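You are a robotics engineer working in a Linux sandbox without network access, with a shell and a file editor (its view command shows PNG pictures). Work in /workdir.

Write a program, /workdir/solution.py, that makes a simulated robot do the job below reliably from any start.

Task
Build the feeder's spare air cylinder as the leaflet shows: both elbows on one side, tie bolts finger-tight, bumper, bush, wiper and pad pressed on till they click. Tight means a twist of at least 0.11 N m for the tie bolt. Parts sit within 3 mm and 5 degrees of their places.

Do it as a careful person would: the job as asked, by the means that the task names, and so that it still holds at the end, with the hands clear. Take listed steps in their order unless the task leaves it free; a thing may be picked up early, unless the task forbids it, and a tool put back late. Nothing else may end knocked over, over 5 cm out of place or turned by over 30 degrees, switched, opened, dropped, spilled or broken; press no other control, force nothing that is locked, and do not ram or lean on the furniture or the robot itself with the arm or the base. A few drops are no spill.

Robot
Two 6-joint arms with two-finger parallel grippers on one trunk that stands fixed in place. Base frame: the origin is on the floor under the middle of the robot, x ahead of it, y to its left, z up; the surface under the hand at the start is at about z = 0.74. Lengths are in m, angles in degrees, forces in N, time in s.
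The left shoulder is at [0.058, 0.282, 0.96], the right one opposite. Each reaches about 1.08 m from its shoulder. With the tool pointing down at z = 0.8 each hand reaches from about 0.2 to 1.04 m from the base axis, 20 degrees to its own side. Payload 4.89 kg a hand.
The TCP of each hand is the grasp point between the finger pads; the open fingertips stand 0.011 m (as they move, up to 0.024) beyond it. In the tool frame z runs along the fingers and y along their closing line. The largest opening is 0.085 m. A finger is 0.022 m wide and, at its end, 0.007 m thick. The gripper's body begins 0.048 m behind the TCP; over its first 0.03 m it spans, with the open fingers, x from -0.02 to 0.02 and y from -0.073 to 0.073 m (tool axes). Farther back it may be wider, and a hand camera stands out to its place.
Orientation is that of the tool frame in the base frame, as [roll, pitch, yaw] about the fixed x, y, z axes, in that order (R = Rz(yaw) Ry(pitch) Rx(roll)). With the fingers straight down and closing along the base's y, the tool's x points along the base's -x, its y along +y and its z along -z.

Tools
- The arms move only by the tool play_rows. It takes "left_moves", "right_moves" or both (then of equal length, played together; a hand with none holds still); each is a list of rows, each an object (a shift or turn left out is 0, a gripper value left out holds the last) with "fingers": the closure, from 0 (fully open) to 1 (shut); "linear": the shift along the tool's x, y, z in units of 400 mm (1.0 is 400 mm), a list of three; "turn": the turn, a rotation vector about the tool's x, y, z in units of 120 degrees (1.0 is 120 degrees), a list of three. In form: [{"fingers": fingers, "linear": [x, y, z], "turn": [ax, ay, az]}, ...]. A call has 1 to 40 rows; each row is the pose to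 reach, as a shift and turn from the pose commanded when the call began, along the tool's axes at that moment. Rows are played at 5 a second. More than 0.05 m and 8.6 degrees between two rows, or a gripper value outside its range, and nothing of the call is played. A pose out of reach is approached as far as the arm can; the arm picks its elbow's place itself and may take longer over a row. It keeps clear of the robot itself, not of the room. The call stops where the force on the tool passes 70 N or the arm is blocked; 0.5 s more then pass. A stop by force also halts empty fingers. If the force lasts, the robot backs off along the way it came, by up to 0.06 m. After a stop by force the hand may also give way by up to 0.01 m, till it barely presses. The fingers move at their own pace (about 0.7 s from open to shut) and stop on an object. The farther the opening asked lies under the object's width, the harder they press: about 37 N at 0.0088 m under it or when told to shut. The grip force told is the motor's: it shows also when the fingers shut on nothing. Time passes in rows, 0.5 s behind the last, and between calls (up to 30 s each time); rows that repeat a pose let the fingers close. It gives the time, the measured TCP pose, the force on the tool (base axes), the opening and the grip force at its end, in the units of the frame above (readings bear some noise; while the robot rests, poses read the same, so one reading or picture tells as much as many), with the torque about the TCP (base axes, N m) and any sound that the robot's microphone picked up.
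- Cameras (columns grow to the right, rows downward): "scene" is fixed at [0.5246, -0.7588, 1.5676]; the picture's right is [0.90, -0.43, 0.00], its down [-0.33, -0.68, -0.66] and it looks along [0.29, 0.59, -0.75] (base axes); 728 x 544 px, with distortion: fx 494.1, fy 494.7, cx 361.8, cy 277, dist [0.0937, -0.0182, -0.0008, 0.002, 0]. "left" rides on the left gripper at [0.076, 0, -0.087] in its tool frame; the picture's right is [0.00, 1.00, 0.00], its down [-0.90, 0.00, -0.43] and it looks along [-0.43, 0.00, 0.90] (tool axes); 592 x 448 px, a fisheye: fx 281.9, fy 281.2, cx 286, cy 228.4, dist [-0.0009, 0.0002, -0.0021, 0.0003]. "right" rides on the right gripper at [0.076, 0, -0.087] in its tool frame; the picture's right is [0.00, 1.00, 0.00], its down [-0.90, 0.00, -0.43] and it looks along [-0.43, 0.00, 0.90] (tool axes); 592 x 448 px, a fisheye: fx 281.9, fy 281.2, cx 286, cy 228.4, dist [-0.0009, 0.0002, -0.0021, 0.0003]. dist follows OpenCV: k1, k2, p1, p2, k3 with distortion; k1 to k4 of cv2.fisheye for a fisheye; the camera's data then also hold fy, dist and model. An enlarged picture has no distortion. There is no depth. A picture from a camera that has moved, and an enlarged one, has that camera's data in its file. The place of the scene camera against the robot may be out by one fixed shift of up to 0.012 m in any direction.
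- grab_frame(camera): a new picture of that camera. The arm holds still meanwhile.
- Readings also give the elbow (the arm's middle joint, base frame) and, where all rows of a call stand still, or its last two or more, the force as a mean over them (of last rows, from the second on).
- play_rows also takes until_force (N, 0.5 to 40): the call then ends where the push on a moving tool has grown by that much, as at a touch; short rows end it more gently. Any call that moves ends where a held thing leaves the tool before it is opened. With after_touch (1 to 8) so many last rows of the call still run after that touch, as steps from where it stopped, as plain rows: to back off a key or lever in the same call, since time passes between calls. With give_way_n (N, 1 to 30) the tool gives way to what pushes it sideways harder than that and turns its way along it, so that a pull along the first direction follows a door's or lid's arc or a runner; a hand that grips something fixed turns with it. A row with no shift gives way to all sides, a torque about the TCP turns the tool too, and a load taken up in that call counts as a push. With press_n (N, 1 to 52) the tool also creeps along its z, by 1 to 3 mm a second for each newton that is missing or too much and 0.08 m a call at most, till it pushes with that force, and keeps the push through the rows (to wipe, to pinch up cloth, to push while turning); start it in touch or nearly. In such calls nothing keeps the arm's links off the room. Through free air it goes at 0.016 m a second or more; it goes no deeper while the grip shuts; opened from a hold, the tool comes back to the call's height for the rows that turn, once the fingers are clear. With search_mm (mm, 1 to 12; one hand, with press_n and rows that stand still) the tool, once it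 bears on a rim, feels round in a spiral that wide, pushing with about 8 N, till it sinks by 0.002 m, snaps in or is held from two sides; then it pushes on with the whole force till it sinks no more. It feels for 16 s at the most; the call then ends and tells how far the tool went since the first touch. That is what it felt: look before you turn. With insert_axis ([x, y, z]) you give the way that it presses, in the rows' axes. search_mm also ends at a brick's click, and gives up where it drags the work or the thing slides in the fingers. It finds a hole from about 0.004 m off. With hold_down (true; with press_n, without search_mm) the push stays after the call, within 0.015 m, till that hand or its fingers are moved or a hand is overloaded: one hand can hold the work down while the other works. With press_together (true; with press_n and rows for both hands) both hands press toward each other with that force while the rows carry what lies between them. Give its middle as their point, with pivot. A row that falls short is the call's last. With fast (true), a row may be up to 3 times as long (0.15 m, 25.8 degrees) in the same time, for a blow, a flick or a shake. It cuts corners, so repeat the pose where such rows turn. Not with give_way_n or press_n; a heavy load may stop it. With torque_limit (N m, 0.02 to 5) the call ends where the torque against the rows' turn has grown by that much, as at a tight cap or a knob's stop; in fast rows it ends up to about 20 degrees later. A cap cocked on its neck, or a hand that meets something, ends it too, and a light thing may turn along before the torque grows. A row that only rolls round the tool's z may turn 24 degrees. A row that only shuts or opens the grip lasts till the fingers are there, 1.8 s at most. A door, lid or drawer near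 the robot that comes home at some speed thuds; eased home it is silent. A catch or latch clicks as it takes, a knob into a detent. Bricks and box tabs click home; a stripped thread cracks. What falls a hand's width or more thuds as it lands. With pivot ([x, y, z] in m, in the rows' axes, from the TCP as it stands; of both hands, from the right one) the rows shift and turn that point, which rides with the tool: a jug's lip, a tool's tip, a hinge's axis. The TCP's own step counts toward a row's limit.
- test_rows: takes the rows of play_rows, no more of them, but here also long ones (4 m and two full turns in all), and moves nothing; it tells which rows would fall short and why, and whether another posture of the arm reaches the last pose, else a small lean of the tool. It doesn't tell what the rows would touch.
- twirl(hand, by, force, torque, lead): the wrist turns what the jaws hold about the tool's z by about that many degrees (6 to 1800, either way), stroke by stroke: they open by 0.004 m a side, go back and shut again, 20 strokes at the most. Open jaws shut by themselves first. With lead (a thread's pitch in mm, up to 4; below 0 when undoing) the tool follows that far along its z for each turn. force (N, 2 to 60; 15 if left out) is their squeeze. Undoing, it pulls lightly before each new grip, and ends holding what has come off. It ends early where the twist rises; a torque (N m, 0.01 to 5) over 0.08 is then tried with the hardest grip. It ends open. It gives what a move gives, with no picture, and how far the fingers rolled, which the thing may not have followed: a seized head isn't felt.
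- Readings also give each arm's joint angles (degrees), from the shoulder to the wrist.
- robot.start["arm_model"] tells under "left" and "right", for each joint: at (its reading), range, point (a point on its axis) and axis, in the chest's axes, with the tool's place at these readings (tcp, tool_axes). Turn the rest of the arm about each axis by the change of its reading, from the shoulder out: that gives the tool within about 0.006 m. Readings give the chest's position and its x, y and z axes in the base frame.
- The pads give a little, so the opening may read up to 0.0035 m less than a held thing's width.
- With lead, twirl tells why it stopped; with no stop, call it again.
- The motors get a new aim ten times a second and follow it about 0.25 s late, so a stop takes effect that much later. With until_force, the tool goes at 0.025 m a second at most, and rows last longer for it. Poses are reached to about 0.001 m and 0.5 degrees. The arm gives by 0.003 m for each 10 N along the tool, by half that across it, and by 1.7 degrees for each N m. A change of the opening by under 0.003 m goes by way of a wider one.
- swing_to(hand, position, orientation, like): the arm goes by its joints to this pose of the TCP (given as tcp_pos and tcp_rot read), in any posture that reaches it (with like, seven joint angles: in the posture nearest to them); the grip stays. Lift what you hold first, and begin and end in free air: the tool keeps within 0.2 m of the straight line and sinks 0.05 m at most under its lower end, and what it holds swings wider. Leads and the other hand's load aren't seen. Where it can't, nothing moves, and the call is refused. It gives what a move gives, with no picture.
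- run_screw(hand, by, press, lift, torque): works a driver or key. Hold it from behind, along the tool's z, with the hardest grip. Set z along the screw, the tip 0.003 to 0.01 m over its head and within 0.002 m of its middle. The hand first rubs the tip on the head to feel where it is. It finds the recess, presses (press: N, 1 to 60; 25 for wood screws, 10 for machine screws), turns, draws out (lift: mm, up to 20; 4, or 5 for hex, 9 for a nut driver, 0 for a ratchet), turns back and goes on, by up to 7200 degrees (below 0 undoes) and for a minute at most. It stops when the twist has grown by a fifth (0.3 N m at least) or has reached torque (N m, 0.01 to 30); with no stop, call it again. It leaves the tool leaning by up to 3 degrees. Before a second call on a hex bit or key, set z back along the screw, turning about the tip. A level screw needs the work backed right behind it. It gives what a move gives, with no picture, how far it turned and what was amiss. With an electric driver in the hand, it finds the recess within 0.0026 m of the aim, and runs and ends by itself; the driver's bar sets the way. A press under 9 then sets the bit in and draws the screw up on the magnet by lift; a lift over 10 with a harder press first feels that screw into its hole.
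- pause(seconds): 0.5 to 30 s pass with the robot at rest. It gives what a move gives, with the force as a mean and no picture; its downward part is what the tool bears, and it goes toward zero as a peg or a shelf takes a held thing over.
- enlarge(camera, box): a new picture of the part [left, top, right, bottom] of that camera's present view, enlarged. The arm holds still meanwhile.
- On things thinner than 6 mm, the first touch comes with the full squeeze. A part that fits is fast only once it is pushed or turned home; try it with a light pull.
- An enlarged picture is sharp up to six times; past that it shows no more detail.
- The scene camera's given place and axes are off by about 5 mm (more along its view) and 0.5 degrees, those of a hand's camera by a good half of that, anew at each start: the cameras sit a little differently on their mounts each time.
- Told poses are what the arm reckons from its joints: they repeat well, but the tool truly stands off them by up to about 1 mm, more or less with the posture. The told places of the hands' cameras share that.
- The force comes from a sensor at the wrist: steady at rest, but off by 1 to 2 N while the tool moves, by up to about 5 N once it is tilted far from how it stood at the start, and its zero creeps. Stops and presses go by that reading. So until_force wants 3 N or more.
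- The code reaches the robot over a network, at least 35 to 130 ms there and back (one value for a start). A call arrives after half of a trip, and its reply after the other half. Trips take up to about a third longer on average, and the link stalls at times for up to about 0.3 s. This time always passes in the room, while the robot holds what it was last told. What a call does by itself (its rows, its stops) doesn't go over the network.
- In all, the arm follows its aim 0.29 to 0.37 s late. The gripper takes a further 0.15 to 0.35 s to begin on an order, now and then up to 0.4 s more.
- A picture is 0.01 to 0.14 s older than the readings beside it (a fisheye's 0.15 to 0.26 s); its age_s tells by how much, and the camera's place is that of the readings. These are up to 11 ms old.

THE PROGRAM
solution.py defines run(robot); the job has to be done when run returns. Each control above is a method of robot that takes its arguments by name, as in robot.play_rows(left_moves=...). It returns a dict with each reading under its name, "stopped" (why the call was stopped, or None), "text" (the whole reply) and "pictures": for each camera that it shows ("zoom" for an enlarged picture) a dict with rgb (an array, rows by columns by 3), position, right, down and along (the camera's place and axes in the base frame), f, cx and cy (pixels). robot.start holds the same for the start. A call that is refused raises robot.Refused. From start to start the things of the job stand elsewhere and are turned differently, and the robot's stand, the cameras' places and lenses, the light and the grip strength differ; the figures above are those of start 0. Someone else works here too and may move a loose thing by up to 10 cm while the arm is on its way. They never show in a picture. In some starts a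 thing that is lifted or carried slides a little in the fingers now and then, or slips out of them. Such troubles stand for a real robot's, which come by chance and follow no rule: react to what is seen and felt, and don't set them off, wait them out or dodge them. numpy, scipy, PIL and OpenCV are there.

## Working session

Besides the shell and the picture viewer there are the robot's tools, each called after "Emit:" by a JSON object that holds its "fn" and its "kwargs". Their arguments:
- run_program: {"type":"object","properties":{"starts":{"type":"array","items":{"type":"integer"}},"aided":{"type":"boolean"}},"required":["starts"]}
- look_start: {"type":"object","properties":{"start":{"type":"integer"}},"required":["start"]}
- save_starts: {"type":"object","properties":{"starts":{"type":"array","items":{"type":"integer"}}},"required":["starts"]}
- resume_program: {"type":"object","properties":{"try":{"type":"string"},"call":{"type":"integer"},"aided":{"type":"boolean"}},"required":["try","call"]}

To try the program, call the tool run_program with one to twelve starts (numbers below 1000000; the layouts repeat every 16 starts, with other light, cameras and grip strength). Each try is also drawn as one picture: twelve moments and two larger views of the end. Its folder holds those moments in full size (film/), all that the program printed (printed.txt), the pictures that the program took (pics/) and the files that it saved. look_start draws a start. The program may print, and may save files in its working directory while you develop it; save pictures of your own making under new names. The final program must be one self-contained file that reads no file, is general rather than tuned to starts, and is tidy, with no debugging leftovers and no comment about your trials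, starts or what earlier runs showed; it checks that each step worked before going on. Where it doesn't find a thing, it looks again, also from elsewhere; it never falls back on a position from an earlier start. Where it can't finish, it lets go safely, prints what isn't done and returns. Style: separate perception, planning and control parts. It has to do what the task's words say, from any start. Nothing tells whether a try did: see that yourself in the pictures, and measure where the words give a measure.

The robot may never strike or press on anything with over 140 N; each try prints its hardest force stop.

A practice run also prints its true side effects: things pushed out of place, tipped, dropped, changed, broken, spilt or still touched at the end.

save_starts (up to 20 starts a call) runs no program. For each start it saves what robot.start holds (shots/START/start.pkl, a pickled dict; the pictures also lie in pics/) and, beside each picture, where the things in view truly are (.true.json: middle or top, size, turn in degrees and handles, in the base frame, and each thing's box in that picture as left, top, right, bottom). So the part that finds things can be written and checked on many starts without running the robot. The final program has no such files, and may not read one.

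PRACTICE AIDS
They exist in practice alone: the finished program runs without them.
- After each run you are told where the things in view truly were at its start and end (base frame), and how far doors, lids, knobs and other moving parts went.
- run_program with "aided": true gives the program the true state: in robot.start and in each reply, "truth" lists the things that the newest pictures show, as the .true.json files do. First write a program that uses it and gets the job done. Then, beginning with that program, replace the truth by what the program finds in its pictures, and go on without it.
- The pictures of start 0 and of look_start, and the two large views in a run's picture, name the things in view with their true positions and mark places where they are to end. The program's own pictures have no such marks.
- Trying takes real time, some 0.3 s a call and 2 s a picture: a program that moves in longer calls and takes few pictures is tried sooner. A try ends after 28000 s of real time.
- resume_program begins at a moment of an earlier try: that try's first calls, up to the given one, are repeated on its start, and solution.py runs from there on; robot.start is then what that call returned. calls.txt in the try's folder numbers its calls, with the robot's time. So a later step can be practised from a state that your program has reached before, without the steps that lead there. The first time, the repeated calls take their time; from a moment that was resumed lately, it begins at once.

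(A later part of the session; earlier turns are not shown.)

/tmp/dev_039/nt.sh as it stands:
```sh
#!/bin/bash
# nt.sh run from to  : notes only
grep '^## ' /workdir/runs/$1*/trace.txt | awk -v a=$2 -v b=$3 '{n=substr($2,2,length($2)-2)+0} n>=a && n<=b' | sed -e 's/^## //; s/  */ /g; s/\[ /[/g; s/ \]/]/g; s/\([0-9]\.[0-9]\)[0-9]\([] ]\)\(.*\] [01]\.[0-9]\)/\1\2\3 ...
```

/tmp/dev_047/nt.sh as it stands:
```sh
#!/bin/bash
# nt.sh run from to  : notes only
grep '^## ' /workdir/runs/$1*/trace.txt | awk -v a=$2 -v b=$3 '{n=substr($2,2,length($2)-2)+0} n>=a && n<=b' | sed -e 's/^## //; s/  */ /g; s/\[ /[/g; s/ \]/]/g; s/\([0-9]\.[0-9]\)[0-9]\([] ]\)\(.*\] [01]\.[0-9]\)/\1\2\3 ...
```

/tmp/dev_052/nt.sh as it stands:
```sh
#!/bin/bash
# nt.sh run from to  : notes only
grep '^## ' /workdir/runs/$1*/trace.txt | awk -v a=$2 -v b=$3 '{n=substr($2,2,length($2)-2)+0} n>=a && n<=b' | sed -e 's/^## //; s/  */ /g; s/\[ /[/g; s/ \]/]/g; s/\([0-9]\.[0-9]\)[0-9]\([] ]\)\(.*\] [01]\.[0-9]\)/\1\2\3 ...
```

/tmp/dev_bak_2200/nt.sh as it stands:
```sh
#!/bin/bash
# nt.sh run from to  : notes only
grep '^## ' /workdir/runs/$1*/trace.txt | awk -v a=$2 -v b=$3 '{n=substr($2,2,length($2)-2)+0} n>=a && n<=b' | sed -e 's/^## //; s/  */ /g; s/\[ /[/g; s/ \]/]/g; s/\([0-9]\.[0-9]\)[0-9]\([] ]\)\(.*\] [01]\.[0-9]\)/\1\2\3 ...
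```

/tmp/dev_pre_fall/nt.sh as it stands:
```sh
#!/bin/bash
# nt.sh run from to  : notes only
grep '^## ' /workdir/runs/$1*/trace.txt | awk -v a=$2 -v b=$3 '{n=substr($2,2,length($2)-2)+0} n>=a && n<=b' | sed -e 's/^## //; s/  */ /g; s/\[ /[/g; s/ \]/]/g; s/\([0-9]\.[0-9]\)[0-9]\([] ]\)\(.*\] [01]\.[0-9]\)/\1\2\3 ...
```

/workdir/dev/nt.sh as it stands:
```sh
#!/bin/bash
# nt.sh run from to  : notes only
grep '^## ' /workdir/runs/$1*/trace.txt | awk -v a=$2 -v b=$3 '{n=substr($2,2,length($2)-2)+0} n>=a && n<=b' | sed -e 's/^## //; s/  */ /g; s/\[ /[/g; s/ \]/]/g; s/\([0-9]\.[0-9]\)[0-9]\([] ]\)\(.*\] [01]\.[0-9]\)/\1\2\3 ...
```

```bash
cd /workdir; cat dev/f_ctrl.py
```

```text
# ======================================================================================
# Control
# ======================================================================================

SNUG = 0.07              # N m: a bolt's head has come down on the cap
TIGHT = 0.12             # N m: the 0.11 that makes a bolt tight, and a margin
LIGHT_GRIP = 15.0        # N: enough to push a part home; a hard grip wrenches at the catches
WIPER_LEFT = 16          # mm over its seat from where the wiper is tamped; a grip on it may wrench the bush loose
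GIVE = 0.48 * MM         # how far the arm stays behind its aim for each newton that it pushes with


class Trouble(Exception):
    """A step did not work."""


class NoClick(Trouble):
    """A part sits in its place, but its catch does not take."""


class Ears:
    """Counts the clicks of catches that take, and the pops of those that spring loose."""

    def __init__(self):
        self.clicks = self.pops = 0

    def hear(self, reply):
        self.clicks += reply["text"].count("snap")
        self.pops += reply["text"].count("pop")

    def begin_step(self):
        self.clicks = self.pops = 0

    @property
    def balance(self):
        return self.clicks - self.pops


class Arm:
    """Moves one hand and keeps its readings. aim is the pose that the robot was last told to hold."""

    def __init__(self, robot, hand, readings, ears, planner):
        self.robot, self.hand, self.readings, self.ears, self.planner = robot, hand, readings, ears, planner
        self.model = planner.arms[hand]
        self.part, self.grasp, self.hold = None, None, None
        self.aim = self.tool
        self.squeeze = 2 * LIGHT_GRIP

    def call(self, control, **arguments):
        try:
            reply = getattr(self.robot, control)(**arguments)
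        except self.robot.Refused as refusal:
            self.aim = self.tool
            raise Trouble(f"a move was refused ({refusal})") from refusal
        self.readings.update(reply)
        self.ears.hear(reply)
        return reply

    def reading(self, name):
        return self.readings[f"{self.hand}_{name}"]

    @property
    def tool(self):
        turn = Rotation.from_euler("xyz", self.reading("tcp_rot"), degrees=True)
        return Frame(np.array(self.reading("tcp_pos")), turn.as_matrix())

    @property
    def opening(self):
        return self.reading("opening")

    @property
    def held(self):
        """Where the held part is."""
        return self.tool @ self.hold

    def holds(self, part, grasp=None):
        """Whether the fingers are shut on the part; in a pinch it may have turned between them."""
        least, most = (2, grasp.opening / MM - 2) if isinstance(grasp, Pinch) else (part.width - 4.5, part.width + 2)
        return least < self.opening / MM < most and self.reading("finger_force") > 3

    def track_aim(self, asked, touched):
        """The joints stick a little, so a reading near the pose asked for counts only in part."""
        tool = self.tool
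        shift, turn = tool.p - asked.p, Rotation.from_matrix(tool.R @ asked.R.T)
        share = np.where((np.abs(shift) > 1.5 * MM) | (touched & (UP > 0)), 1.0, 0.25)
        turn = turn if turn.magnitude() > np.radians(1.0) else Rotation.from_rotvec(0.25 * turn.as_rotvec())
        self.aim = Frame(asked.p + share * shift, turn.as_matrix() @ asked.R)

    def play(self, poses, **options):
        """Plays the poses as rows; tells why that stopped early, if it did."""
        poses = [pose for a, b in zip([self.aim] + poses, poses) for pose in self.model.between(a, b, 0.045, 8)]
        for first in range(0, len(poses), 40):
            batch = poses[first:first + 40]
            steps = [self.aim.inverse() @ pose for pose in batch]
            rows = [{"linear": (step.p / 0.4).tolist(),
                     "turn": (Rotation.from_matrix(step.R).as_rotvec(degrees=True) / 120).tolist()} for step in steps]
            stopped = self.call("play_rows", **{self.hand + "_moves": rows}, **options)["stopped"]
            if stopped and "now the measured one" in stopped:
                self.aim = self.tool
            else:
                self.track_aim(batch[-1], bool(stopped) or "press_n" in options)
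            if self.part and not self.holds(self.part, self.grasp):
                raise Trouble(f"the {self.part.name} left the fingers")
            if stopped:
                return stopped
        return None

    def glide(self, goal, step=0.02, **options):
        return self.play(self.model.between(self.aim, goal, step), **options)

    def rise(self, height, step=0.02):
        """Goes straight up from where the tool is, as far as the arm reaches."""
        height += max(0.0, self.tool.p[2] - self.aim.p[2])
        poses = self.model.between(self.aim, self.aim.shifted(height * UP), step)
        return self.play([pose for pose in poses if self.model.posture(pose)])

    def feel(self, goal, step=0.004, force=4.5):
        """Moves slowly towards goal; tells whether something was met on the way."""
        return self.glide(goal, step, until_force=force) is not None

    def travel(self, goal):
        """Goes by a clear way to the goal, or as near to it as the arm reaches."""
        goal, load = self.model.within_reach(goal, 0.004), self.part and (self.part.shape, self.hold)
        path = goal and self.planner.route(self.hand, self.aim, goal, self.opening, load)
        if path is None:
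            raise Trouble("there is no clear way for the hand")
        stopped = self.play(path + path[-1:])
        if stopped or np.linalg.norm(self.tool.p - goal.p) > 0.015:
            raise Trouble(f"the hand did not arrive ({stopped or 'out of reach'})")

    def set_opening(self, opening):
        closure = float(np.clip(1 - opening / FULL_OPENING, 0, 1))
        self.call("play_rows", **{self.hand + "_moves": [{"fingers": closure}]})

    def shut(self):
        self.set_opening(0)
        self.squeeze = max(self.reading("finger_force"), LIGHT_GRIP)

    def shut_lightly(self, part):
        """The squeeze grows with the opening asked for, and is full at 8.8 mm under the part's width."""
        self.set_opening((part.width - 1 - 8.8 * LIGHT_GRIP / self.squeeze) * MM)

    def open_wide(self):
        if self.opening < FULL_OPENING - 0.005:
            self.set_opening(FULL_OPENING)

    def press(self, force, rows=6):
        """Pushes straight down with that force."""
        self.play([self.aim] * rows, press_n=force, insert_axis=(-self.aim.R[2]).tolist())
        self.aim = self.aim.shifted(-GIVE * np.clip(self.reading("force")[2], 0, force) * UP)

    def ease(self):
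        """Takes most of the push off the tool."""
        behind = self.tool.p[2] - self.aim.p[2]
        if behind > 2 * MM:
            self.glide(self.aim.shifted(0.7 * behind * UP), 0.002)

    def wait(self):
        self.call("pause", seconds=0.5)


def ring_of(radius, count):
    return [radius * about_z(360 * k / count)[:, 0] for k in range(count)]


class Hand(Arm):
    """The handiwork that the job needs."""

    PECKS = ring_of(1.2 * MM, 6) + ring_of(2.4 * MM, 10)
    PRISING_PATH = [(30, -3.5), (27, -3.5), (27, -3.5), (26, -1.5), (25, 0.5), (24, 2.5), (22, 3.5), (20, 3.5),
                    (20, 3.5), (26, 3.5), (26, 12), (26, 25)]

    def prise(self, frame, way):
        """Slides a fingertip under the seal and pushes that side of it up onto its peg."""
        def pose(away, rise):
            return prising_pose(frame, way.yaw, np.sign(way.tilt), away, rise)

        self.glide(pose(34, 20))
        self.feel(pose(34, -3.5))
        self.play([pose(away, rise) for away, rise in self.PRISING_PATH])

    def grip(self, part, frame, grasp, lightly=False):
        """Comes down on the part from right above it and shuts the fingers."""
        goal = grasp.tool(part, frame)
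        self.glide(goal.shifted((overlap(part, frame, goal) + 0.008) * (frame.axis if frame.lean < 12 else UP)))
        if part is SEAL:
            self.glide(goal.shifted(0.005 * UP))
            self.feel(goal.shifted(-0.006 * UP), 0.001, 3)
        else:
            self.straddle(goal)
        if lightly:
            self.shut_lightly(part)
        else:
            self.shut()
        if not self.holds(part, grasp):
            self.set_opening(grasp.opening)
            raise Trouble(f"the fingers did not get the {part.name}")
        hold = self.tool.inverse() @ frame
        if part is not SEAL and not isinstance(grasp, Pinch):
            hold = hold.shifted([0, -hold.to_world((part.grip * MM + grasp.offset[2]) * UP)[1], 0])
        self.part, self.grasp, self.hold = part, grasp, hold

    def let_go(self, opening=None):
        part, self.part = self.part, None
        self.ease()
        self.set_opening(opening or (self.grasp.opening if isinstance(self.grasp, Pinch) else part.width * MM + 0.008))

    def withdraw(self):
        """Lets go and rises till the fingers are clear of the part."""
        height = overlap(self.part, self.held, self.tool)
        self.let_go()
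        self.rise(height + 0.022)

    def lift(self, shift):
        """Draws the gripped part off its place, and lets it settle whenever it catches."""
        goal = self.aim.shifted(shift)
        for _ in range(3):
            if not self.feel(goal, 0.005, 6 if self.part.foot else 12):
                return
        self.glide(goal, 0.005)

    def carrying(self, frame):
        """The tool's pose that puts the held part at the frame."""
        return frame @ self.hold.inverse()

    def height_over(self, seat):
        return (self.held.p[2] - seat.p[2]) / MM

    def peck(self, seat, offset, start, end):
        """Lowers the held part, offset beside its seat, between two heights (mm) or till it bears."""
        def pose(height):
            return self.carrying(seat.shifted(offset + height * MM * UP))

        light = self.part is SEAL or self.part in BOLTS
        self.glide(pose(start))
        for _ in range(4):
            if not self.feel(pose(end), 0.005, 4 if light else 7) or light or self.clicked():
                break
            met = self.height_over(seat)
            if self.part is WIPER and met < WIPER_LEFT:
                break
            self.press(10)
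            if self.clicked() or not end < self.height_over(seat) < met - 1.5:
                break
        return self.height_over(seat)

    def lower(self, seat, depth, home):
        """Lowers the held part towards depth (mm over the seat) till it is under home; feels round where it sticks."""
        offset, pecks = np.zeros(3), list(self.PECKS)
        stuck = self.peck(seat, offset, self.height_over(seat), depth)
        while stuck > home and not self.clicked():
            if not pecks:
                return False
            beside = offset + pecks.pop(0)
            self.rise(0.003)
            height = self.peck(seat, beside, stuck + 3, depth)
            if height < max(stuck - 2.5, home):
                stuck, offset, pecks = height, beside, list(self.PECKS)
        return True

    def clicked(self):
        return self.ears.balance > 0

    def slacken(self):
        if self.reading("finger_force") > 1.7 * LIGHT_GRIP:
            self.shut_lightly(self.part)

    def push_home(self, seat):
        """Pushes the held part over its last millimetres, gently so that nothing springs out again."""
        self.feel(self.aim.shifted(-(self.height_over(seat) + 7) * MM * UP), 0.0008, 11)

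    def tamp(self, pose, opening, forces):
        """Presses on something with the fingertips, which meet it near the pose; harder and harder till it clicks."""
        self.set_opening(opening)
        self.travel(pose.shifted(0.015 * UP))
        if self.feel(pose.shifted(-0.012 * UP), 0.002):
            for force in forces:
                if not self.clicked():
                    self.press(force, 10)
        self.ease()
        self.rise(0.025, 0.01)

    def stroke(self, bolt, poses, opening, **limit):
        """Takes a new hold of the bolt's head and turns it; tells whether the twist grew to the limit."""
        self.glide(poses[0])
        self.shut()
        held = self.holds(bolt)
        stopped = held and self.glide(poses[-1], **limit)
        self.set_opening(opening)
        if not held:
            raise Trouble(f"the fingers did not get {bolt.name}")
        return "torque" in (stopped or "")

    def straddle(self, pose):
        """Comes down with the open fingers on both sides of something."""
        if self.feel(pose) and self.tool.p[2] > pose.p[2] + 0.003:
            raise Trouble("the fingers met something on their way down")

    def tighten(self, bolt, seat, grasp):
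        """Runs the bolt down and draws it up till it bears the twist that is wanted.

        A stop at the limit swings the head back a little, so full strokes come last.
        """
        long, firm = (stroke_poses(bolt, seat, grasp, stroke) for stroke in (LONG_STROKE, FIRM_STROKE))
        over = self.model.within_reach(long[1].shifted(0.02 * UP), 0.004)
        self.set_opening(grasp.opening + 0.008)
        self.travel(over)
        self.straddle(long[1])
        self.shut()
        self.set_opening(grasp.opening)
        tight = False
        if any(self.stroke(bolt, long, grasp.opening, torque_limit=SNUG) for _ in range(34)):
            self.glide(long[1])
            self.straddle(firm[1])
            for _ in range(int(200 / self.squeeze)):
                self.stroke(bolt, firm, grasp.opening)
            tight = any(self.stroke(bolt, firm, grasp.opening, torque_limit=TIGHT) for _ in range(6))
            for _ in range(2):
                self.stroke(bolt, firm, grasp.opening)
            self.glide(firm[1])
        self.glide(long[1])
        self.glide(over)
        if not tight:
            raise Trouble(f"{bolt.name} does not come tight")
```

```bash
cd /workdir; dev/nt.sh 054_start32 100 400 220 | head -120; cat runs/054_start32/printed.txt | tail
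```

```text
[103] DROP black cushion [0.75 -0.1 0.87]
[103] PRINT Trying again: the black cushion was dropped by the harness.
[126] survey missing [] changed [('black cushion', [0.756, -0.135, 0.74])]
[144] EXAMINE black cushion [0.756, -0.135, 0.746] mid=[0.756, -0.134, 0.746] lean=0 head=-104 ([0.756, -0.133, 0.746], 180)
[148] seen black cushion r [91. 0. -0.] d=[-0.1 0.2 0.25] r=[-0. -0. -0.] 0.94 ([0.756, -0.133, 0.746], 0.74, 180)
[155] hand [15. 0. -0.] d=[-0.3 0.38 -0.1] r=[-0.07 -0.32 0.] 0.96 0.88
[158] peck [0. 0.] d=[-0.16 0.2 -0.19] r=[0.02 0.12 0.19] [-2.1, -1.3, 10.2] 0
[163] placed d=[-0.0 -0.22 -0.58] r=[0.05 0.19 0.] 0.9 clicks 0 ([0.775, -0.04, 0.793], 0.787, 180)
[171] seen piston rod l [-15. 25. 0.] d=[0.0 0.49 -0.05] r=[-0. 0. 0.01] 0.73 ([0.866, 0.105, 0.833], 0.74, 0)
[178] DROP piston rod [0.77 -0.04 1.]
[178] PRINT Trying again: the piston rod was dropped by the harness.
[200] survey missing ['piston rod'] changed []
[218] EXAMINE piston rod [0.872, -0.054, 0.764] mid=[0.939, -0.017, 0.757] lean=96 head=-154 ([0.939, -0.016, 0.757], 96)
[218] DETOUR piston rod mid=[0.939, -0.017, 0.757] lean=96 head=-154 -> ('r', 0, 105, np.float64(0.5), 'mid=[0.572, -0.352, 0.764] lean=90 head=-45')
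[222] seen piston rod r [26. 9. -0.] d=[0.0 0.08 0.13] r=[-0.01 0. -0.] 0.76 ([0.939, -0.016, 0.757], 0.714, 96)
[230] peck [0. 0.] d=[2.33 0.37 0.79] r=[0.09 0.35 0.1] [2.2, -0.7, 4.5] 0
[252] EXAMINE piston rod [0.506, -0.314, 0.764] mid=[0.572, -0.353, 0.757] lean=96 head=150 ([0.573, -0.353, 0.757], 96)
[252] DETOUR piston rod mid=[0.572, -0.353, 0.757] lean=96 head=150 -> ('r', 0, 75, np.float64(0.0), 'mid=[0.572, -0.352, 0.764] lean=90 head=-45')
[256] seen piston rod r [-30. -20. 0.] d=[0.0 0.12 0.19] r=[-0. 0. -0.] 0.87 ([0.573, -0.353, 0.757], 0.714, 96)
[265] peck [0. 0.] d=[3.75 -0.23 0.39] r=[-0.07 0.12 -0.09] [1.5, -0.4, 0.8] 0
[286] EXAMINE piston rod [0.506, -0.314, 0.764] mid=[0.572, -0.353, 0.757] lean=96 head=150 ([0.573, -0.353, 0.757], 96)
[286] DETOUR piston rod mid=[0.572, -0.353, 0.757] lean=96 head=150 -> ('r', 0, 75, np.float64(0.0), 'mid=[0.572, -0.352, 0.764] lean=90 head=-45')
[290] seen piston rod r [-30. -21. -0.] d=[0.0 0.16 0.25] r=[0.02 0. 0.] 0.87 ([0.573, -0.353, 0.757], 0.714, 96)
[299] peck [0. 0.] d=[3.53 -0.09 0.51] r=[0.08 0.06 -0.2] [1.8, 0.7, 1.2] 0
[320] EXAMINE piston rod [0.506, -0.314, 0.764] mid=[0.572, -0.353, 0.757] lean=96 head=150 ([0.572, -0.353, 0.757], 96)
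[320] DETOUR piston rod mid=[0.572, -0.353, 0.757] lean=96 head=150 -> ('r', 0, 75, np.float64(0.0), 'mid=[0.572, -0.352, 0.764] lean=90 head=-45')
[324] seen piston rod r [-30. -20. 0.] d=[-0. -0.1 0.3] r=[0.05 0. 0.] 0.86 ([0.572, -0.353, 0.757], 0.714, 96)
[333] peck [0. 0.] d=[2.99 0.16 -0.08] r=[0.22 0.09 0.01] [1.4, 0.5, 1.2] 0
[354] EXAMINE piston rod [0.506, -0.314, 0.764] mid=[0.572, -0.353, 0.757] lean=96 head=150 ([0.573, -0.352, 0.757], 96)
[354] DETOUR piston rod mid=[0.572, -0.353, 0.757] lean=96 head=150 -> ('r', 0, 75, np.float64(0.0), 'mid=[0.572, -0.352, 0.764] lean=90 head=-45')
[358] seen piston rod r [-30. -20. 0.] d=[-0.0 0.11 0.08] r=[0.06 0. 0.] 0.88 ([0.573, -0.352, 0.757], 0.714, 96)
[367] peck [0. 0.] d=[3.16 -0.23 0.3] r=[-0.13 0.03 -0.03] [1.6, 0.2, 1.3] 0
[388] EXAMINE piston rod [0.506, -0.314, 0.764] mid=[0.572, -0.353, 0.757] lean=96 head=150 ([0.573, -0.353, 0.757], 96)
[388] PRINT Trying again: there is no room to take the piston rod.
[103] Trying again: the black cushion was dropped by the harness.
[178] Trying again: the piston rod was dropped by the harness.
[388] Trying again: there is no room to take the piston rod.
[594] Trying again: there is no room to take the piston rod.
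[795] Trying again: there is no room to take the piston rod.
[795] GAVE UP the piston rod could not be fitted
[796] Not done: the piston rod is not fitted; the brown sensing ring is not fitted; the orange bumper is not fitted; the white stop tube is not fitted; the barrel is not fitted; the front cap is not fitted; the tie bolt 1 is not fitted; the tie bolt 2 is not fitted; the tie bolt 3 is not fitted; the tie bolt 4 is not fitted; the flanged bush is not fitted; the blue wiper is not fitted; the red pusher pad is not fitted.
[797] calls 797 real 4506 cpu 996
```

```bash
cd /workdir; cat dev/e_plan.py
```

```text
# ======================================================================================
# Planning
# ======================================================================================

HOVER = 0.018            # gap under a carried part while it is measured over the assembly
PRISING_OPENING = 0.03
LONG_STROKE = (30, 0.003)      # on a bolt's head: the turn to either side, and the height over the usual grip
FIRM_STROKE = (18, -0.007)     # more of the pads on the head gives more twist, but less room to turn
UNDER_PAD = {BUSH: (50, (0, 0, 0.003)), WIPER: (55, (-0.002, 0, 0))}      # tilts and offsets that miss the pad's rim


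class ArmModel:
    """Where an arm's links lie for a tool pose, with the elbow up."""

    def __init__(self, model, chest):
        points = np.array(model["point"]) + chest
        across, wrist_axis, roll_axis = (np.array(model["axis"][k]) for k in (1, 5, 6))

        def in_plane(v):
            return np.linalg.norm(v - (v @ across) * across)

        self.base = points[0]
        self.upper, self.fore = in_plane(points[3] - points[1]), in_plane(points[4] - points[3])
        self.offset = (points[5] - self.base) @ across
        self.wrist = abs((points[6] - points[5]) @ wrist_axis)
        self.tool = abs((np.array(model["tcp"]) + chest - points[5]) @ roll_axis)

    def posture(self, tool, margin=0.0):
        """Spare reach, the last joint's angle and the links as (end, end, radius).

        None if the pose is out of reach, or within margin (degrees) of the wrist's limits.
        """
        wrist = tool.p - self.tool * tool.axis
        x, y, _ = wrist - self.base
        if np.hypot(x, y) < 0.2:
            return None
        bearing = np.arctan2(y, x) - np.arcsin(self.offset / np.hypot(x, y))
        ahead, left, _ = about_z(np.degrees(bearing)).T
        inward = left * np.sign(self.offset)
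        knuckle = unit(np.cross(tool.axis, left))
        bend = wrist - self.wrist * knuckle
        end = bend - self.offset * left
        forward, rise = (end - self.base) @ ahead, end[2] - self.base[2]
        far = np.hypot(forward, rise)
        spare = self.upper + self.fore - far
        roll = np.degrees(np.arctan2(np.cross(-knuckle, tool.R[:, 0]) @ tool.axis, -knuckle @ tool.R[:, 0]))
        if spare < 0.003 or forward < 0.16 or min(63 - abs(angle_between(tool.axis, left) - 90), 173 - abs(roll)) < margin:
            return None
        lift = np.arctan2(rise, forward) + np.arccos((self.upper ** 2 + far ** 2 - self.fore ** 2) / (2 * self.upper * far))
        elbow = self.base + self.upper * (np.cos(lift) * ahead + np.sin(lift) * UP)
        links = [(tool.p - 0.13 * tool.axis, wrist - 0.02 * tool.axis, 0.042),
                 (wrist, bend - 0.02 * knuckle, 0.047),
                 (bend, end - 0.015 * inward, 0.05),
                 (end, elbow, 0.052),
                 (elbow + 0.02 * inward, elbow + 0.15 * inward, 0.07),
                 (elbow + 0.138 * inward, self.base + 0.138 * inward, 0.065)]
        return spare, roll, links

    def within_reach(self, tool, spare=0.008, margin=2.5):
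        """The pose, drawn level towards the middle of the arm's range as far as it has to be."""
        way = unit((tool.p - self.base) * [1, 1, 0])
        way *= -1 if np.linalg.norm((tool.p - self.base)[:2]) > 0.58 else 1
        for pull in np.arange(0, 0.25, 0.005):
            posture = self.posture(tool.shifted(pull * way), margin)
            if posture and posture[0] >= spare:
                return tool.shifted(pull * way)
        return None

    def angles(self, tool):
        """Yaw, tilt and roll, with the yaw counted on the side where the last joint has it."""
        angles, (x, y, _) = tool_angles(tool.R), tool.p - self.tool * tool.axis - self.base
        bearing = np.degrees(np.arctan2(y, x) - np.arcsin(self.offset / max(np.hypot(x, y), 0.2)))
        return np.r_[bearing + wrapped(angles[0] - bearing), angles[1:]]

    def between(self, start, goal, step=0.04, turn=7.0):
        """Poses from just after start to goal; a thing that is upright at both ends stays so."""
        first, last = self.angles(start), self.angles(goal)
        count = int(max(np.linalg.norm(goal.p - start.p) / step, np.linalg.norm(last - first) / turn)) + 1
        return [Frame(start.p + s * (goal.p - start.p), tool_turn(*(first + s * (last - first))))
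                for s in np.arange(1, count + 1) / count]


def box_distances(points, boxes):
    gaps = np.maximum(np.maximum(boxes[:, None, :, 0] - points, points - boxes[:, None, :, 1]), 0)
    return np.sqrt((gaps ** 2).sum(-1).min(1, initial=1.0))


def line_distance(points, a, b):
    along = np.clip((points - a) @ (b - a) / ((b - a) @ (b - a)), 0, 1)
    return np.sqrt(((points - a - along[:, None] * (b - a)) ** 2).sum(1).min(initial=1.0))


HAND_FITTINGS = np.array([[(0.064, 0.099), (-0.021, 0.021), (-0.116, -0.082)],
                          [(0.03, 0.07), (-0.012, 0.012), (-0.128, -0.1)],
                          [(-0.055, -0.03), (-0.019, 0.019), (-0.121, -0.082)],
                          [(-0.034, 0.034), (-0.034, 0.034), (-0.13, -0.094)]])


def grip_point(part, tilt):
    """Where the part's foot lies in the tool frame when it is held upright with that tilt."""
    sine = np.sin(np.radians(tilt))
    crossing = 0.011 * np.sin(np.radians(np.clip(2 * tilt, -90, 90)))
    rise = part.grip * MM + 0.011 * abs(sine) - crossing * sine
    return np.array([crossing, 0, fingertip(part.width * MM - 0.001)]) - rise * tool_turn(0, tilt)[2]


def tool_for(part, frame, yaw, tilt):
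    """The tool's pose that holds the part where it is, with yaw and tilt in the part's own axes."""
    if part is SEAL:
        turn = tool_turn(0, 0, tilt)
        wall = np.array([0, -0.026 * np.sign(tilt), 0.0])
        return frame @ upright([0, 0, 0], yaw) @ Frame(wall - turn[:, 2] * fingertip(0.013), turn)
    turn = frame.R @ tool_turn(yaw, tilt)
    return Frame(frame.p - turn @ grip_point(part, tilt), turn)


def lift_for(part):
    """How far a part is lifted straight up before it is carried off."""
    return 0.06 if part in BOLTS else 0.035


def stroke_poses(bolt, seat, grasp, stroke):
    """The poses on the bolt's head at the start, in the middle and at the end of a stroke."""
    swing, rise = stroke
    return [tool_for(bolt, seat.shifted(rise * UP), grasp.yaw + turn, grasp.tilt) for turn in (swing, 0, -swing)]


def prising_pose(frame, yaw, side, away, rise):
    """The pose that puts one slanting fingertip away and rise (mm) from the middle of the seal's foot."""
    turn = tool_turn(0, 0, 40 * side)
    finger = np.array([0, -side * PRISING_OPENING / 2, fingertip(PRISING_OPENING)])
    return frame @ upright([0, 0, 0], yaw) @ Frame(np.array([0, -side * away, rise]) * MM - turn @ finger, turn)


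def prised(frame, yaw, side):
    """Where the seal lies once that finger has lifted one side of it onto the peg."""
    return downhill((frame @ upright([0, 0, 0], yaw)).nudged([0, 0.006 * side, 0.001, -np.radians(10) * side, 0, 0]))


@dataclass(frozen=True)
class Grasp:
    """A way to come at a part: yaw and tilt in its own axes, and the offset from the usual grip, turned by yaw."""
    hand: str
    yaw: float
    tilt: float
    opening: float
    cost: float = 0.0
    offset: tuple = (0.0, 0.0, 0.0)

    def tool(self, part, frame):
        return tool_for(part, frame @ upright([0, 0, 0], self.yaw) @ upright(self.offset), 0, self.tilt)

    def raised(self, frame, height):
        """The same grasp of a part at that frame, with the hand higher."""
        return replace(self, offset=tuple(self.offset + max(height, 0.0) * (frame.R @ about_z(self.yaw))[2]))


@dataclass(frozen=True)
class Pinch(Grasp):
    """A makeshift hold that serves only to move a fallen part as it lies; pose is the tool's, in the part's axes."""
    pose: Frame = None

    def tool(self, part, frame):
        return frame @ upright([0, 0, 0], self.yaw) @ self.pose


def pinch_places(part, frame, floor):
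    """Where a fallen part can be pinched, as (frame under the fingertips, width, cost).

    That is across one of its walls, or over its stout portion with the fingertips above all the rest.
    """
    shape, skin = part.shape, frame.to_world(part.shape.skin)
    heading = frame.pointing if frame.lean < 170 else frame.heading
    for radius, low, high in shape.walls:
        for along in np.linspace(low, high, int((high - low) / 0.012) + 3)[1:-1]:
            (x, y, z), lever = frame.to_world(along * UP), along - shape.skin[:, 2].mean()
            if abs(lever) < 0.06:
                yield upright([x, y, max(z - 0.006, floor)], heading), 2 * radius, (lever / 0.04) ** 2
    for turn in [90] if part.slender else range(0, 180, 90 if part is CAP else 15):
        heart = upright(frame.to_world(shape.heart), heading + turn)
        _, across, heights = heart.to_local(skin).T
        levels = [level for level in np.arange(heights.min() + 0.004, heights.max() - 0.0025, 0.0002)
                  if np.ptp(across[heights > level - 0.0016]) < min(2.02 * shape.bulk, 0.07)]
        for rank, level in enumerate(levels[:90:30]):
            low, high = np.percentile(across[heights > level + 0.0025], [0, 100])
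            if part.slender or high - low > np.ptp(across[heights > level]) - MM:
                for beside in (0, -0.4, 0.4):
                    cost = 1 + abs(beside) + 0.4 * rank + abs(wrapped(turn, 90)) / 30
                    yield heart @ upright([beside * shape.radius, (low + high) / 2, level]), high - low, cost


def tip_level(part, tool):
    """The height of the fingers' lowest corner when they are shut on the part."""
    return tool.p[2] + fingertip(part.width * MM - 0.001) * tool.R[2, 2] - 0.011 * abs(tool.R[2, 0])


def overlap(part, frame, tool):
    """How far the fingers reach below the top of the part."""
    return part.shape.levels(frame)[1] - tip_level(part, tool)


def waist_grasp(hand, part, tilt):
    """A grasp with the ends of the pads on the part's axis, and with a level closing line if the part leans."""
    waist = 0.07 if part is ROD else min((part.grip + 15.6) * MM, part.shape.height - 0.006)
    pads = tool_for(part, upright([0, 0, 0]), 0, tilt).to_world((fingertip(part.width * MM) - 0.011) * UP)
    return Grasp(hand, 180 * (tilt < 0), tilt, part.width * MM + 0.011, offset=tuple(waist * UP - pads))


def cheapest(grasps):
    return min((grasp for grasp in grasps if grasp and np.isfinite(grasp.cost)), key=lambda grasp: grasp.cost, default=None)


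class Planner:
    """Chooses grasps, viewpoints and routes that are within reach and clear of everything known."""

    YAWS = np.arange(-180, 180, 15)

    def __init__(self, start, bench):
        self.arms = {hand: ArmModel(start["arm_model"][hand], np.array(start["chest position"])) for hand in HANDS}
        self.bench = bench

    def rest(self, hand):
        base = self.arms[hand].base
        return Frame(np.array([base[0] + 0.3, 0.3 if hand == "left" else -0.48, self.bench.height + 0.36]), tool_turn(0, 0))

    def lookout(self, hand, x, y):
        """A pose high over the bench from where the camera sees all round (x, y)."""
        place = np.array([np.clip(x, 0.45, 0.88), np.clip(y, -0.45, 0.38), self.bench.height + 0.35])
        return self.arms[hand].within_reach(Frame(place, tool_turn(0, 5 if x > 0.8 else 0)))

    def viewpoints(self, hand, point):
        """Poses from which the camera looks at the point from different sides and distances."""
        points, side = self.obstacles(hand), 1 if hand == "right" else -1
        for yaw, tilt, nearest in ((0, 35, 0.17), (-70, 0, 0.17), (-70, -10, 0.3), (0, -15, 0.32), (110, -10, 0.3), (100, 0, 0.17)):
            turn = tool_turn(yaw * side, tilt)
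            for far in np.arange(nearest, 0.45, 0.03):
                pose = self.arms[hand].within_reach(Frame(point - turn @ (CAMERA_PLACE + far * CAMERA_LOOK), turn))
                if pose and min(self.clearance(hand, pose, FULL_OPENING, points)) > 0.04:
                    yield pose
                    break

    def obstacles(self, hand, *without):
        """Points on all that this hand has to keep clear of, the other arm at rest included."""
        other = HANDS[1 - HANDS.index(hand)]
        rest = self.rest(other)
        ball = unit(box_surface(np.array([(-1.0, 1.0)] * 3), 0.8))
        links = self.arms[other].posture(rest)[2] + [(rest.p + 0.05 * UP, rest.p + 0.1 * UP, 0.09)]
        skin = [centre + radius * ball for a, b, radius in links for centre in np.linspace(a, b, 6)]
        return np.vstack([self.bench.points(*without)] + skin)

    def clearance(self, hand, tool, opening, points, load=None, room=True):
        """Least gaps of the fingertips and of all the rest to the points and, with room, to bench and wall."""
        posture = self.arms[hand].posture(tool)
        if posture is None:
            return -1.0, -1.0
        floor, wall = (self.bench.height, self.bench.wall) if room else (-np.inf, np.inf)
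        boxes = np.vstack([Gripper(opening).boxes, HAND_FITTINGS])
        near = tool.to_local(points[((points - (tool.p - 0.05 * tool.axis)) ** 2).sum(1) < 0.17 ** 2])
        over_floor = tool.p[2] + (boxes * tool.R[2][:, None]).min(2).sum(1) - floor
        off_wall = wall - tool.p[1] - (boxes * tool.R[1][:, None]).max(2).sum(1)
        gaps = np.min([box_distances(near, boxes), over_floor, off_wall], axis=0)
        tips = np.isin(np.arange(len(boxes)), (0, 1, 5, 6))
        rest = [gaps[~tips].min()]
        for a, b, radius in posture[2]:
            near = points[((points > np.minimum(a, b) - 0.11) & (points < np.maximum(a, b) + 0.11)).all(1)]
            rest.append(min(line_distance(near, a, b), min(a[2], b[2]) - floor, wall - max(a[1], b[1])) - radius)
        if load:
            shape, frame = load[0], tool @ load[1]
            local = frame.to_local(points)
            beside = np.maximum(np.hypot(local[:, 0], local[:, 1]) - shape.span, 0)
            rest.append(np.hypot(beside, np.maximum(np.abs(local[:, 2] - shape.height / 2) - shape.height / 2, 0)).min())
        return gaps[tips].min(), min(rest)

    def column_cost(self, hand, tool, opening, points, rise):
        """The cost of coming straight down to a pose from rise above it; infinite if that can't be done."""
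        postures = [self.arms[hand].posture(tool.shifted(h * UP), margin=5) for h in (0, rise)]
        if None in postures:
            return np.inf
        tips, rest = 1.0, 1.0
        for h in np.linspace(0, rise, int(rise / 0.04) + 2):
            gaps = self.clearance(hand, tool.shifted(h * UP), opening, points)
            tips, rest = min(tips, gaps[0]), min(rest, gaps[1])
            if tips < 0.0015 or rest < 0.004:
                return np.inf
        spare = min(posture[0] for posture in postures)
        return (max(0, 1 - tips / 0.005) + 3 * max(0, 1 - rest / 0.025) ** 2 + 6 * max(0, 1 - rest / 0.008)
                + 2 * max(0, 1 - spare / 0.04) ** 2 + 0.5 * (postures[0][1] / 150) ** 2 + self._rod_cost(hand, tool, opening, points))

    def _rod_cost(self, hand, tool, opening, points):
        """The loose rod falls at a touch, so it is given more room than other things."""
        if ROD not in self.bench.loose():
            return 0.0
        near = points[np.linalg.norm((points - self.bench.places[ROD].p)[:, :2], axis=1) < 0.026]
        gap = min(self.clearance(hand, tool, opening, near, room=False))
        return 5 * max(0, 1 - gap / 0.03) ** 2

    def best_yaw(self, part, frame, grasp, yaws, rise):
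        """The grasp turned to the cheapest of the yaws, or of all yaws if none are given."""
        def best_of(choices):
            return cheapest(replace(turned, cost=grasp.cost + self.column_cost(grasp.hand, turned.tool(part, frame), grasp.opening, points, rise))
                            for turned in (replace(grasp, yaw=yaw) for yaw in choices))

        points = self.obstacles(grasp.hand, part)
        best = best_of(yaws or self.YAWS)
        if not yaws and (best is None or best.cost > grasp.cost + 1.5):
            best = cheapest([best, best_of(self.YAWS + 5), best_of(self.YAWS + 10)])
        return best

    def taking(self, hand, part, frame, tilt, yaws=None):
        """The best way to take the part from that frame."""
        if part is SEAL:
            high_side = [-90 * np.sign(tilt)] if frame.lean > 4 else yaws
            return self.best_yaw(part, frame.shifted(0.004 * UP), Grasp(hand, 0, tilt, 0.018), high_side, lift_for(part))
        if part is CAP:
            yaws = yaws or [0, 180]
        best = self.best_yaw(part, frame, Grasp(hand, 0, tilt, part.width * MM + 0.014), yaws, lift_for(part))
        higher = 0.006 if part is ROD else min(0.006, 0.25 * (part.face.height - part.grip) * MM)
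        for offset in [(0, 0, higher)] + [(-0.009, 0, 0), (-0.009, 0, higher), (-0.016, 0, higher)] * (part is CAP):
            if best is None or best.cost > 2.5:
                cramped = Grasp(hand, 0, tilt, part.width * MM + 0.008, 1.0, offset)
                best = cheapest([best, self.best_yaw(part, frame, cramped, yaws, lift_for(part))])
        return best

    def picking_up(self, hand, part, frame, tilt, lean):
        """The best way to take a fallen part so that it can be put on the bench with that lean."""
        grasp = waist_grasp(hand, part, tilt)
        if Gripper(grasp.opening, -0.003).contains(grasp.tool(part, frame).to_local(frame.to_world(part.shape.skin))).any():
            return None
        for place in (frame, resting(part, self.bench.height * UP, 0, lean)):
            grasp = grasp.raised(place, self.bench.height + 0.002 - tip_level(part, grasp.tool(part, place)))
        yaws = [grasp.yaw] if frame.lean < OVERTURNED or part is CAP else None
        spare = frame.to_world(part.grip * MM * UP)[2] - tip_level(part, grasp.tool(part, frame)) - 0.003
        for height in np.arange(0, max(spare, MM) if frame.lean < OVERTURNED else MM, 0.002):
            best = self.best_yaw(part, frame, grasp.raised(frame, height), yaws, lift_for(part))
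            if best:
                return replace(best, cost=best.cost + self._across(hand, frame))
        return None

    def pinching(self, hand, part, frame):
        """The best pinch at each place on a fallen part; None where there is no room for one."""
        points = self.obstacles(hand)
        for place, width, handicap in pinch_places(part, frame, self.bench.height + 0.002):
            pinches, opening = [], width + 0.008
            for yaw, tilt in product((0, 180), range(-45, 61, 15)):
                tool = tool_for(replace(part, width=width / MM, grip=0), place, yaw, tilt)
                cost = handicap + abs(tilt) / 40 + self.column_cost(hand, tool, opening, points, lift_for(part))
                pinches.append(Pinch(hand, 0, 0, opening, cost + self._across(hand, frame), pose=frame.inverse() @ tool))
            yield cheapest(pinches)

    def still_clear(self, part, frame, grasp):
        """Whether a chosen grasp keeps off other things now that the part has been measured."""
        tool = grasp.tool(part, frame).shifted(0.004 * UP)
        return min(self.clearance(grasp.hand, tool, grasp.opening, self.obstacles(grasp.hand, part))) > 0.001

    def fitting(self, hand, part, tilt, **changes):
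        """The best way to hold the part at its seat; changes apply to the usual grasp."""
        seat = self.bench.seat(part).shifted((0.014 if part is SEAL else 0.003) * UP)
        yaws = [yaw for yaw in ([0, 180] if part is CAP else self.YAWS) if abs(wrapped(yaw + seat.heading)) < 110]
        grasp = replace(Grasp(hand, 0, tilt, part.width * MM + 0.007), **changes)
        return self.best_yaw(part, seat, grasp, yaws, part.entry * MM + HOVER)

    def regripping(self, part, above):
        """The best way to grip a fitted part again, past one that sits above it."""
        opening = max(part.width, above.width) * MM + 0.01
        ways = [UNDER_PAD[part]] if above is PAD else [(tilt, (0, 0, 0)) for tilt in part.tilts]
        return cheapest(self.fitting(hand, part, tilt, opening=opening, offset=offset, cost=0.4 * rank)
                        for hand in HANDS for rank, (tilt, offset) in enumerate(ways))

    def _across(self, hand, frame):
        return 5 * max(0.0, -frame.p[1] * np.sign(self.arms[hand].base[1]))

    def transfer(self, part, frame):
        """The best pair of grasps, at the frame and at the part's seat, as (cost, take, fit)."""
        best = (np.inf, None, None)
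        if frame.lean > TOPPLED:
            for take in filter(None, (self.picking_up(hand, part, frame, 45, 0) for hand in HANDS if part.slender)):
                fit = self.fitting(take.hand, part, take.tilt, offset=take.offset)
                if fit and take.cost + fit.cost < best[0]:
                    best = (take.cost + fit.cost, take, fit)
            return best
        for rank, tilt in enumerate(part.tilts):
            for hand in sorted(HANDS, key=lambda hand: self._across(hand, frame)):
                handicap = 0.4 * rank + self._across(hand, frame)
                fit = handicap + 1.0 < best[0] and self.fitting(hand, part, tilt)
                take = fit and self.taking(hand, part, frame, tilt, [fit.yaw] if part is CAP else None)
                if take and take.cost + fit.cost + handicap < best[0]:
                    best = (take.cost + fit.cost + handicap, take, fit)
        return best

    def free_spots(self, hand, part, lean=0):
        """Places on the bare bench where the part may be put down, handiest first."""
        (near, far), (right, left) = self.bench.edges
        x, y = np.mgrid[near + 0.08:far - 0.2:0.03, right + 0.1:left - 0.15:0.03]
        spots = np.c_[x.ravel(), y.ravel()]
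        room = cKDTree(self.bench.points(part)[:, :2]).query(spots)[0]
        handy = np.array([0.62, 0.6 * self.arms[hand].base[1]])
        order = np.argsort(np.linalg.norm(spots - handy, axis=1) - 2 * np.minimum(room, 0.13))
        needed = np.hypot(part.shape.span, part.shape.height / 2 * (TOPPLED < lean < OVERTURNED)) + 0.03
        return [np.r_[spots[k], self.bench.height] for k in order if room[k] > needed]

    def _handy(self, part, place):
        """Whether there is room to go on with a part that has been put down there."""
        if place.lean > TOPPLED and not part.slender:
            onward = cheapest(self.picking_up(hand, part, place, place.lean - 45, place.lean - 90) for hand in HANDS)
        else:
            onward = self.transfer(part, place)[1]
        return onward is not None and onward.cost < (2.5 if place.lean > TOPPLED else 1.5)

    def putting_down(self, part, grasp, lean=0):
        """Where, on the bare bench, a part held with that grasp can be put with that lean."""
        lying = TOPPLED < lean < OVERTURNED
        headings = self.YAWS[::2] if lying else self.bench.fixture.heading + np.array([0, 45, -45] if part is CAP else [0])
        yaws = [180 * (grasp.tilt < 0)] if lying else [grasp.yaw] if part is CAP else None
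        for spot in self.free_spots(grasp.hand, part, lean)[:60]:
            places = [resting(part, spot, heading, lean) for heading in headings]
            puts = [self.best_yaw(part, place.shifted(0.004 * UP * (part is SEAL)), grasp, yaws, lift_for(part)) for place in places]
            for put, place in sorted((pair for pair in zip(puts, places) if pair[0]), key=lambda pair: pair[0].cost):
                if self._handy(part, place):
                    return place @ upright([0, 0, 0], put.yaw - grasp.yaw)
        return None

    def _moves(self, part, frame):
        """Ways to move a part over the bench, as (grasps to choose from, lean at which it is put down).

        A fallen part is turned upright by quarter turns, and first moved as it lies if there is no room for that.
        """
        for lean in range(90 * (part.slender and frame.lean > TOPPLED), int(frame.lean) + 50, 90):
            takes = [self.picking_up(hand, part, frame, tilt, lean) for hand in HANDS for tilt in range(-165, 181, 15)
                     if frame.lean > 12 and part is not SEAL and max(abs(abs(tilt) - frame.lean), abs(abs(tilt) - lean)) < 65]
            for hand in HANDS if frame.lean < TOPPLED else ():
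                for take in filter(None, (self.taking(hand, part, frame, tilt) for tilt in (part.tilts if part is SEAL else (0, 15, 30, 45)))):
                    takes.append(replace(take, cost=take.cost + abs(take.tilt) / 40 + self._across(hand, frame)))
            yield takes, lean
        if part is CAP or (frame.lean > TOPPLED and part is not SEAL):
            squat = part.shape.height < 1.5 * part.shape.radius and frame.lean < OVERTURNED
            pinches = [pinch for hand in HANDS for pinch in self.pinching(hand, part, frame)]
            yield pinches, frame.lean if squat else 90 * ((frame.lean > TOPPLED) + (frame.lean > OVERTURNED))

    def detour(self, part, frame):
        """A way to move a part that cannot be fitted from where it is, as (take, new frame)."""
        for takes, lean in self._moves(part, frame):
            for take in sorted(filter(None, takes), key=lambda take: take.cost)[:4]:
                place = self.putting_down(part, take, lean)
                if place:
                    return take, place
        return None

    def prising(self, frame):
        """The best side from which to lift the seal's edge onto its peg; the tilt's sign tells the finger."""
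        hand = min(HANDS, key=lambda hand: self._across(hand, frame))
        points, grasps = self.obstacles(hand, SEAL, PEG_BOARD), []
        for yaw in self.YAWS:
            for tilt in SEAL.tilts:
                side = np.sign(tilt)
                cost = self.column_cost(hand, prising_pose(frame, yaw, side, 38, 0), PRISING_OPENING, points, 0.03)
                take = np.isfinite(cost) and self.taking(hand, SEAL, prised(frame, yaw, side), tilt)
                grasps.append(take and Grasp(hand, yaw, tilt, PRISING_OPENING, cost + take.cost))
        return cheapest(grasps)

    def turning(self, bolt):
        """The grasp, in the middle of a stroke, whose fingers close across the way to the rod."""
        seat = self.bench.seat(bolt)
        x, y = BOLT_PLACES[BOLTS.index(bolt)]
        yaw = wrapped(np.degrees(np.arctan2(y, x)) + seat.heading, 180) - seat.heading
        grasps = []
        for hand in HANDS:
            points = self.obstacles(hand, bolt, ROD)
            for tilt in (0, 3):
                grasp = Grasp(hand, yaw, tilt, 0.021)
                cost = sum(self.column_cost(hand, pose, grasp.opening, points, 0.005)
                           for stroke in (LONG_STROKE, FIRM_STROKE) for pose in stroke_poses(bolt, seat, grasp, stroke)[::2])
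                grasps.append(replace(grasp, cost=cost + 2 * tilt))
        return cheapest(grasps)

    def route(self, hand, start, goal, opening, load=None):
        """Poses from start to goal, by way of a roomy place if there is no direct way."""
        roomy = np.array([0.6, 0.7 * self.arms[hand].base[1], self.bench.height + 0.4])
        for turns in ([], [goal.R], [start.R, goal.R]):
            stops = [start, *(Frame(roomy, turn) for turn in turns), goal]
            hops = [self._hop(hand, a, b, opening, load) for a, b in zip(stops, stops[1:])]
            if None not in hops:
                return sum(hops, [])
        return None

    def _hop(self, hand, start, goal, opening, load):
        """Poses from start to goal: up, across and down, as low as is clear of things."""
        points, arm, wanted = self.obstacles(hand), self.arms[hand], 0.035
        lowest = max(start.p[2], goal.p[2])
        best = (0.004, None)
        for level in np.arange(lowest, max(lowest, self.bench.height + 0.46) + 0.01, 0.03):
            over = [pose.shifted((level - pose.p[2]) * UP) for pose in (start, goal)]
            legs = [arm.between(start, over[0]), arm.between(*over), arm.between(over[1], goal)]
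            path = [arm.within_reach(pose, 0.004, margin=0) for leg in legs for pose in leg]
            if any(pose is None for pose in path):
                continue
            gap = wanted
            for k, pose in enumerate(path):
                plumb = any(np.linalg.norm((pose.p - end.p)[:2]) < 1e-4 for end in (start, goal))
                if not plumb or len(legs[0]) - 1 <= k < len(legs[0]) + len(legs[1]):
                    gap = min(gap, *self.clearance(hand, pose, opening, points, load))
                if gap <= best[0]:
                    break
            if gap >= wanted:
                return path
            if gap > best[0] + 0.001:
                best = (gap, path)
        return best[1]
```

```bash
cd /workdir; dev/nt.sh 054_start30 100 400 220 | head -60; cat runs/054_start30/printed.txt | tail | cut -c1-200; cat dev/t7.py; cat dev/f21.py
```

```text
[103] survey missing [] changed [('green seal', [0.676, 0.318, 0.758])]
[122] EXAMINE green seal [0.676, 0.318, 0.76] mid=[0.678, 0.319, 0.761] lean=12 head=-57 ([0.678, 0.319, 0.761], 11)
[126] seen green seal l [-147. 0. -5.] d=[-0.1 0.11 0.54] r=[0.23 -0.04 0.01] 0.96 ([0.678, 0.319, 0.761], 0.75, 11)
[134] hand [-30. 0. 7.] d=[0.1 -0.67 -0.] r=[0.38 -1.82 -0.] 0.99 0.77
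[136] peck [0. 0.] d=[-0.34 0.1 11.] r=[-0.1 -0.1 0.18] [0.4, 0.2, 1.2] 0
[140] placed d=[0.0 -0.19 0.46] r=[-0.06 -0.14 -0.] 0.96 clicks 0 ([0.775, 0.06, 0.782], 0.78, 0)
[147] seen black cushion l [15. 0. 0.] d=[0.1 0.37 0.09] r=[0. 0. 0.] 0.98 ([0.762, 0.519, 0.746], 0.74, 0)
[154] hand [-15. -0. -0.] d=[0.8 -0.1 -0.1] r=[-0.2 0.08 -0.1] 0.97 0.92
[157] peck [0. 0.] d=[0.27 0.21 -0.49] r=[0.05 -0.06 0.04] [-2.1, 0.7, 8.4] 0
[162] placed d=[-0.1 0.08 0.17] r=[0.11 0.08 -0.] 0.92 clicks 0 ([0.775, 0.06, 0.793], 0.787, 0)
[169] seen piston rod l [-0. 25. 0.] d=[0.3 0.96 -0.11] r=[0. 0. -0.33] 0.88 ([0.891, 0.184, 0.833], 0.74, 0)
[176] DROP piston rod [0.82 0.11 1.03]
[176] PRINT Trying again: the piston rod was dropped by the harness.
[197] survey missing ['piston rod'] changed []
[216] EXAMINE piston rod [0.876, 0.11, 0.764] mid=[0.863, 0.043, 0.757] lean=96 head=79 ([0.863, 0.043, 0.757], 96)
[216] DETOUR piston rod mid=[0.863, 0.043, 0.757] lean=96 head=79 -> ('l', 180, -120, np.float64(0.5), 'mid=[0.482, 0.258, 0.764] lean=90 head=-180')
[220] seen piston rod l [79. -24. 0.] d=[0.0 0.52 -0.2] r=[0.22 -0. -0.] 0.91 ([0.863, 0.043, 0.757], 0.716, 96)
[228] peck [0. 0.] d=[5.14 0.23 0.02] r=[-0.11 0.37 -0.29] [-1.6, -1.5, 2.5] 0
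[249] EXAMINE piston rod [0.558, 0.258, 0.764] mid=[0.482, 0.255, 0.757] lean=96 head=-1 ([0.482, 0.255, 0.757], 96)
[251] PRINT Trying again: there is no clear way for the hand.
[271] survey missing [] changed []
[290] EXAMINE piston rod [0.558, 0.254, 0.764] mid=[0.482, 0.255, 0.757] lean=96 head=-1 ([0.482, 0.255, 0.757], 96)
[292] PRINT Trying again: there is no clear way for the hand.
[312] survey missing [] changed []
[331] EXAMINE piston rod [0.558, 0.254, 0.764] mid=[0.482, 0.255, 0.757] lean=96 head=-1 ([0.482, 0.255, 0.757], 96)
[333] PRINT Trying again: there is no clear way for the hand.
[333] PRINT GAVE UP the piston rod could not be fitted
[333] PRINT Not done: the piston rod is not fitted; the brown sensing ring is not fitted; the orange bumper is not fitted; the white stop tube is not fitted; the barrel is not fitted; the front cap is not fitted; the tie
[334] PRINT calls 334 real 2940 cpu 466
[82] Trying again: the green seal was dropped by the harness.
[176] Trying again: the piston rod was dropped by the harness.
[251] Trying again: there is no clear way for the hand.
[292] Trying again: there is no clear way for the hand.
[333] Trying again: there is no clear way for the hand.
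[333] GAVE UP the piston rod could not be fitted
[333] Not done: the piston rod is not fitted; the brown sensing ring is not fitted; the orange bumper is not fitted; the white stop tube is not fitted; the barrel is not fitted; the front cap is not f
[334] calls 334 real 2940 cpu 466
exec(open('/workdir/dev/lib.py').read())
TH={t.name:t for t in (FIXTURE,*RACKS,*LEAFLET_ORDER)}
def ld(r):
    n=int(r.split('start')[-1]); st=pickle.load(open(f'/workdir/shots/{n%16}/start.pkl','rb'))
    M=pickle.load(open('/workdir/runs/'+r+'/map.pkl','rb')); b=Bench(.74); b.edges=M['edges']; b.clutter=M['clutter']; b.places={TH[k]:Frame(*f) for k,f in M['places'].items()}
    return b,Planner(st,b)
exec(open('/workdir/dev/t7.py').read())
b,P=ld('053_start26')
M=pickle.load(open('/workdir/runs/053_start26/map3.pkl','rb')); b.clutter=M['clutter']; b.places={TH[k]:Frame(*f) for k,f in M['places'].items()}; b.fitted={SEAL,CUSHION,ROD,BARREL}
for x,y,h in [(0.975,-0.372,-91),(0.975,-0.372,180),(0.975,-0.372,80),(1.0,-0.45,130)]:
    f=upright([x,y,.74],h); b.places[CAP]=f; t=time.time()
    d=P.detour(CAP,f); print(d and (type(d[0]).__name__,d[0].hand,round(d[0].cost,1),d[0].opening,tool_angles(d[0].tool(CAP,f).R),tip_level(replace(CAP,width=32),d[0].tool(CAP,f)),d[1].p,d[1].heading,d[1].lean),round(time.time()-t))
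```

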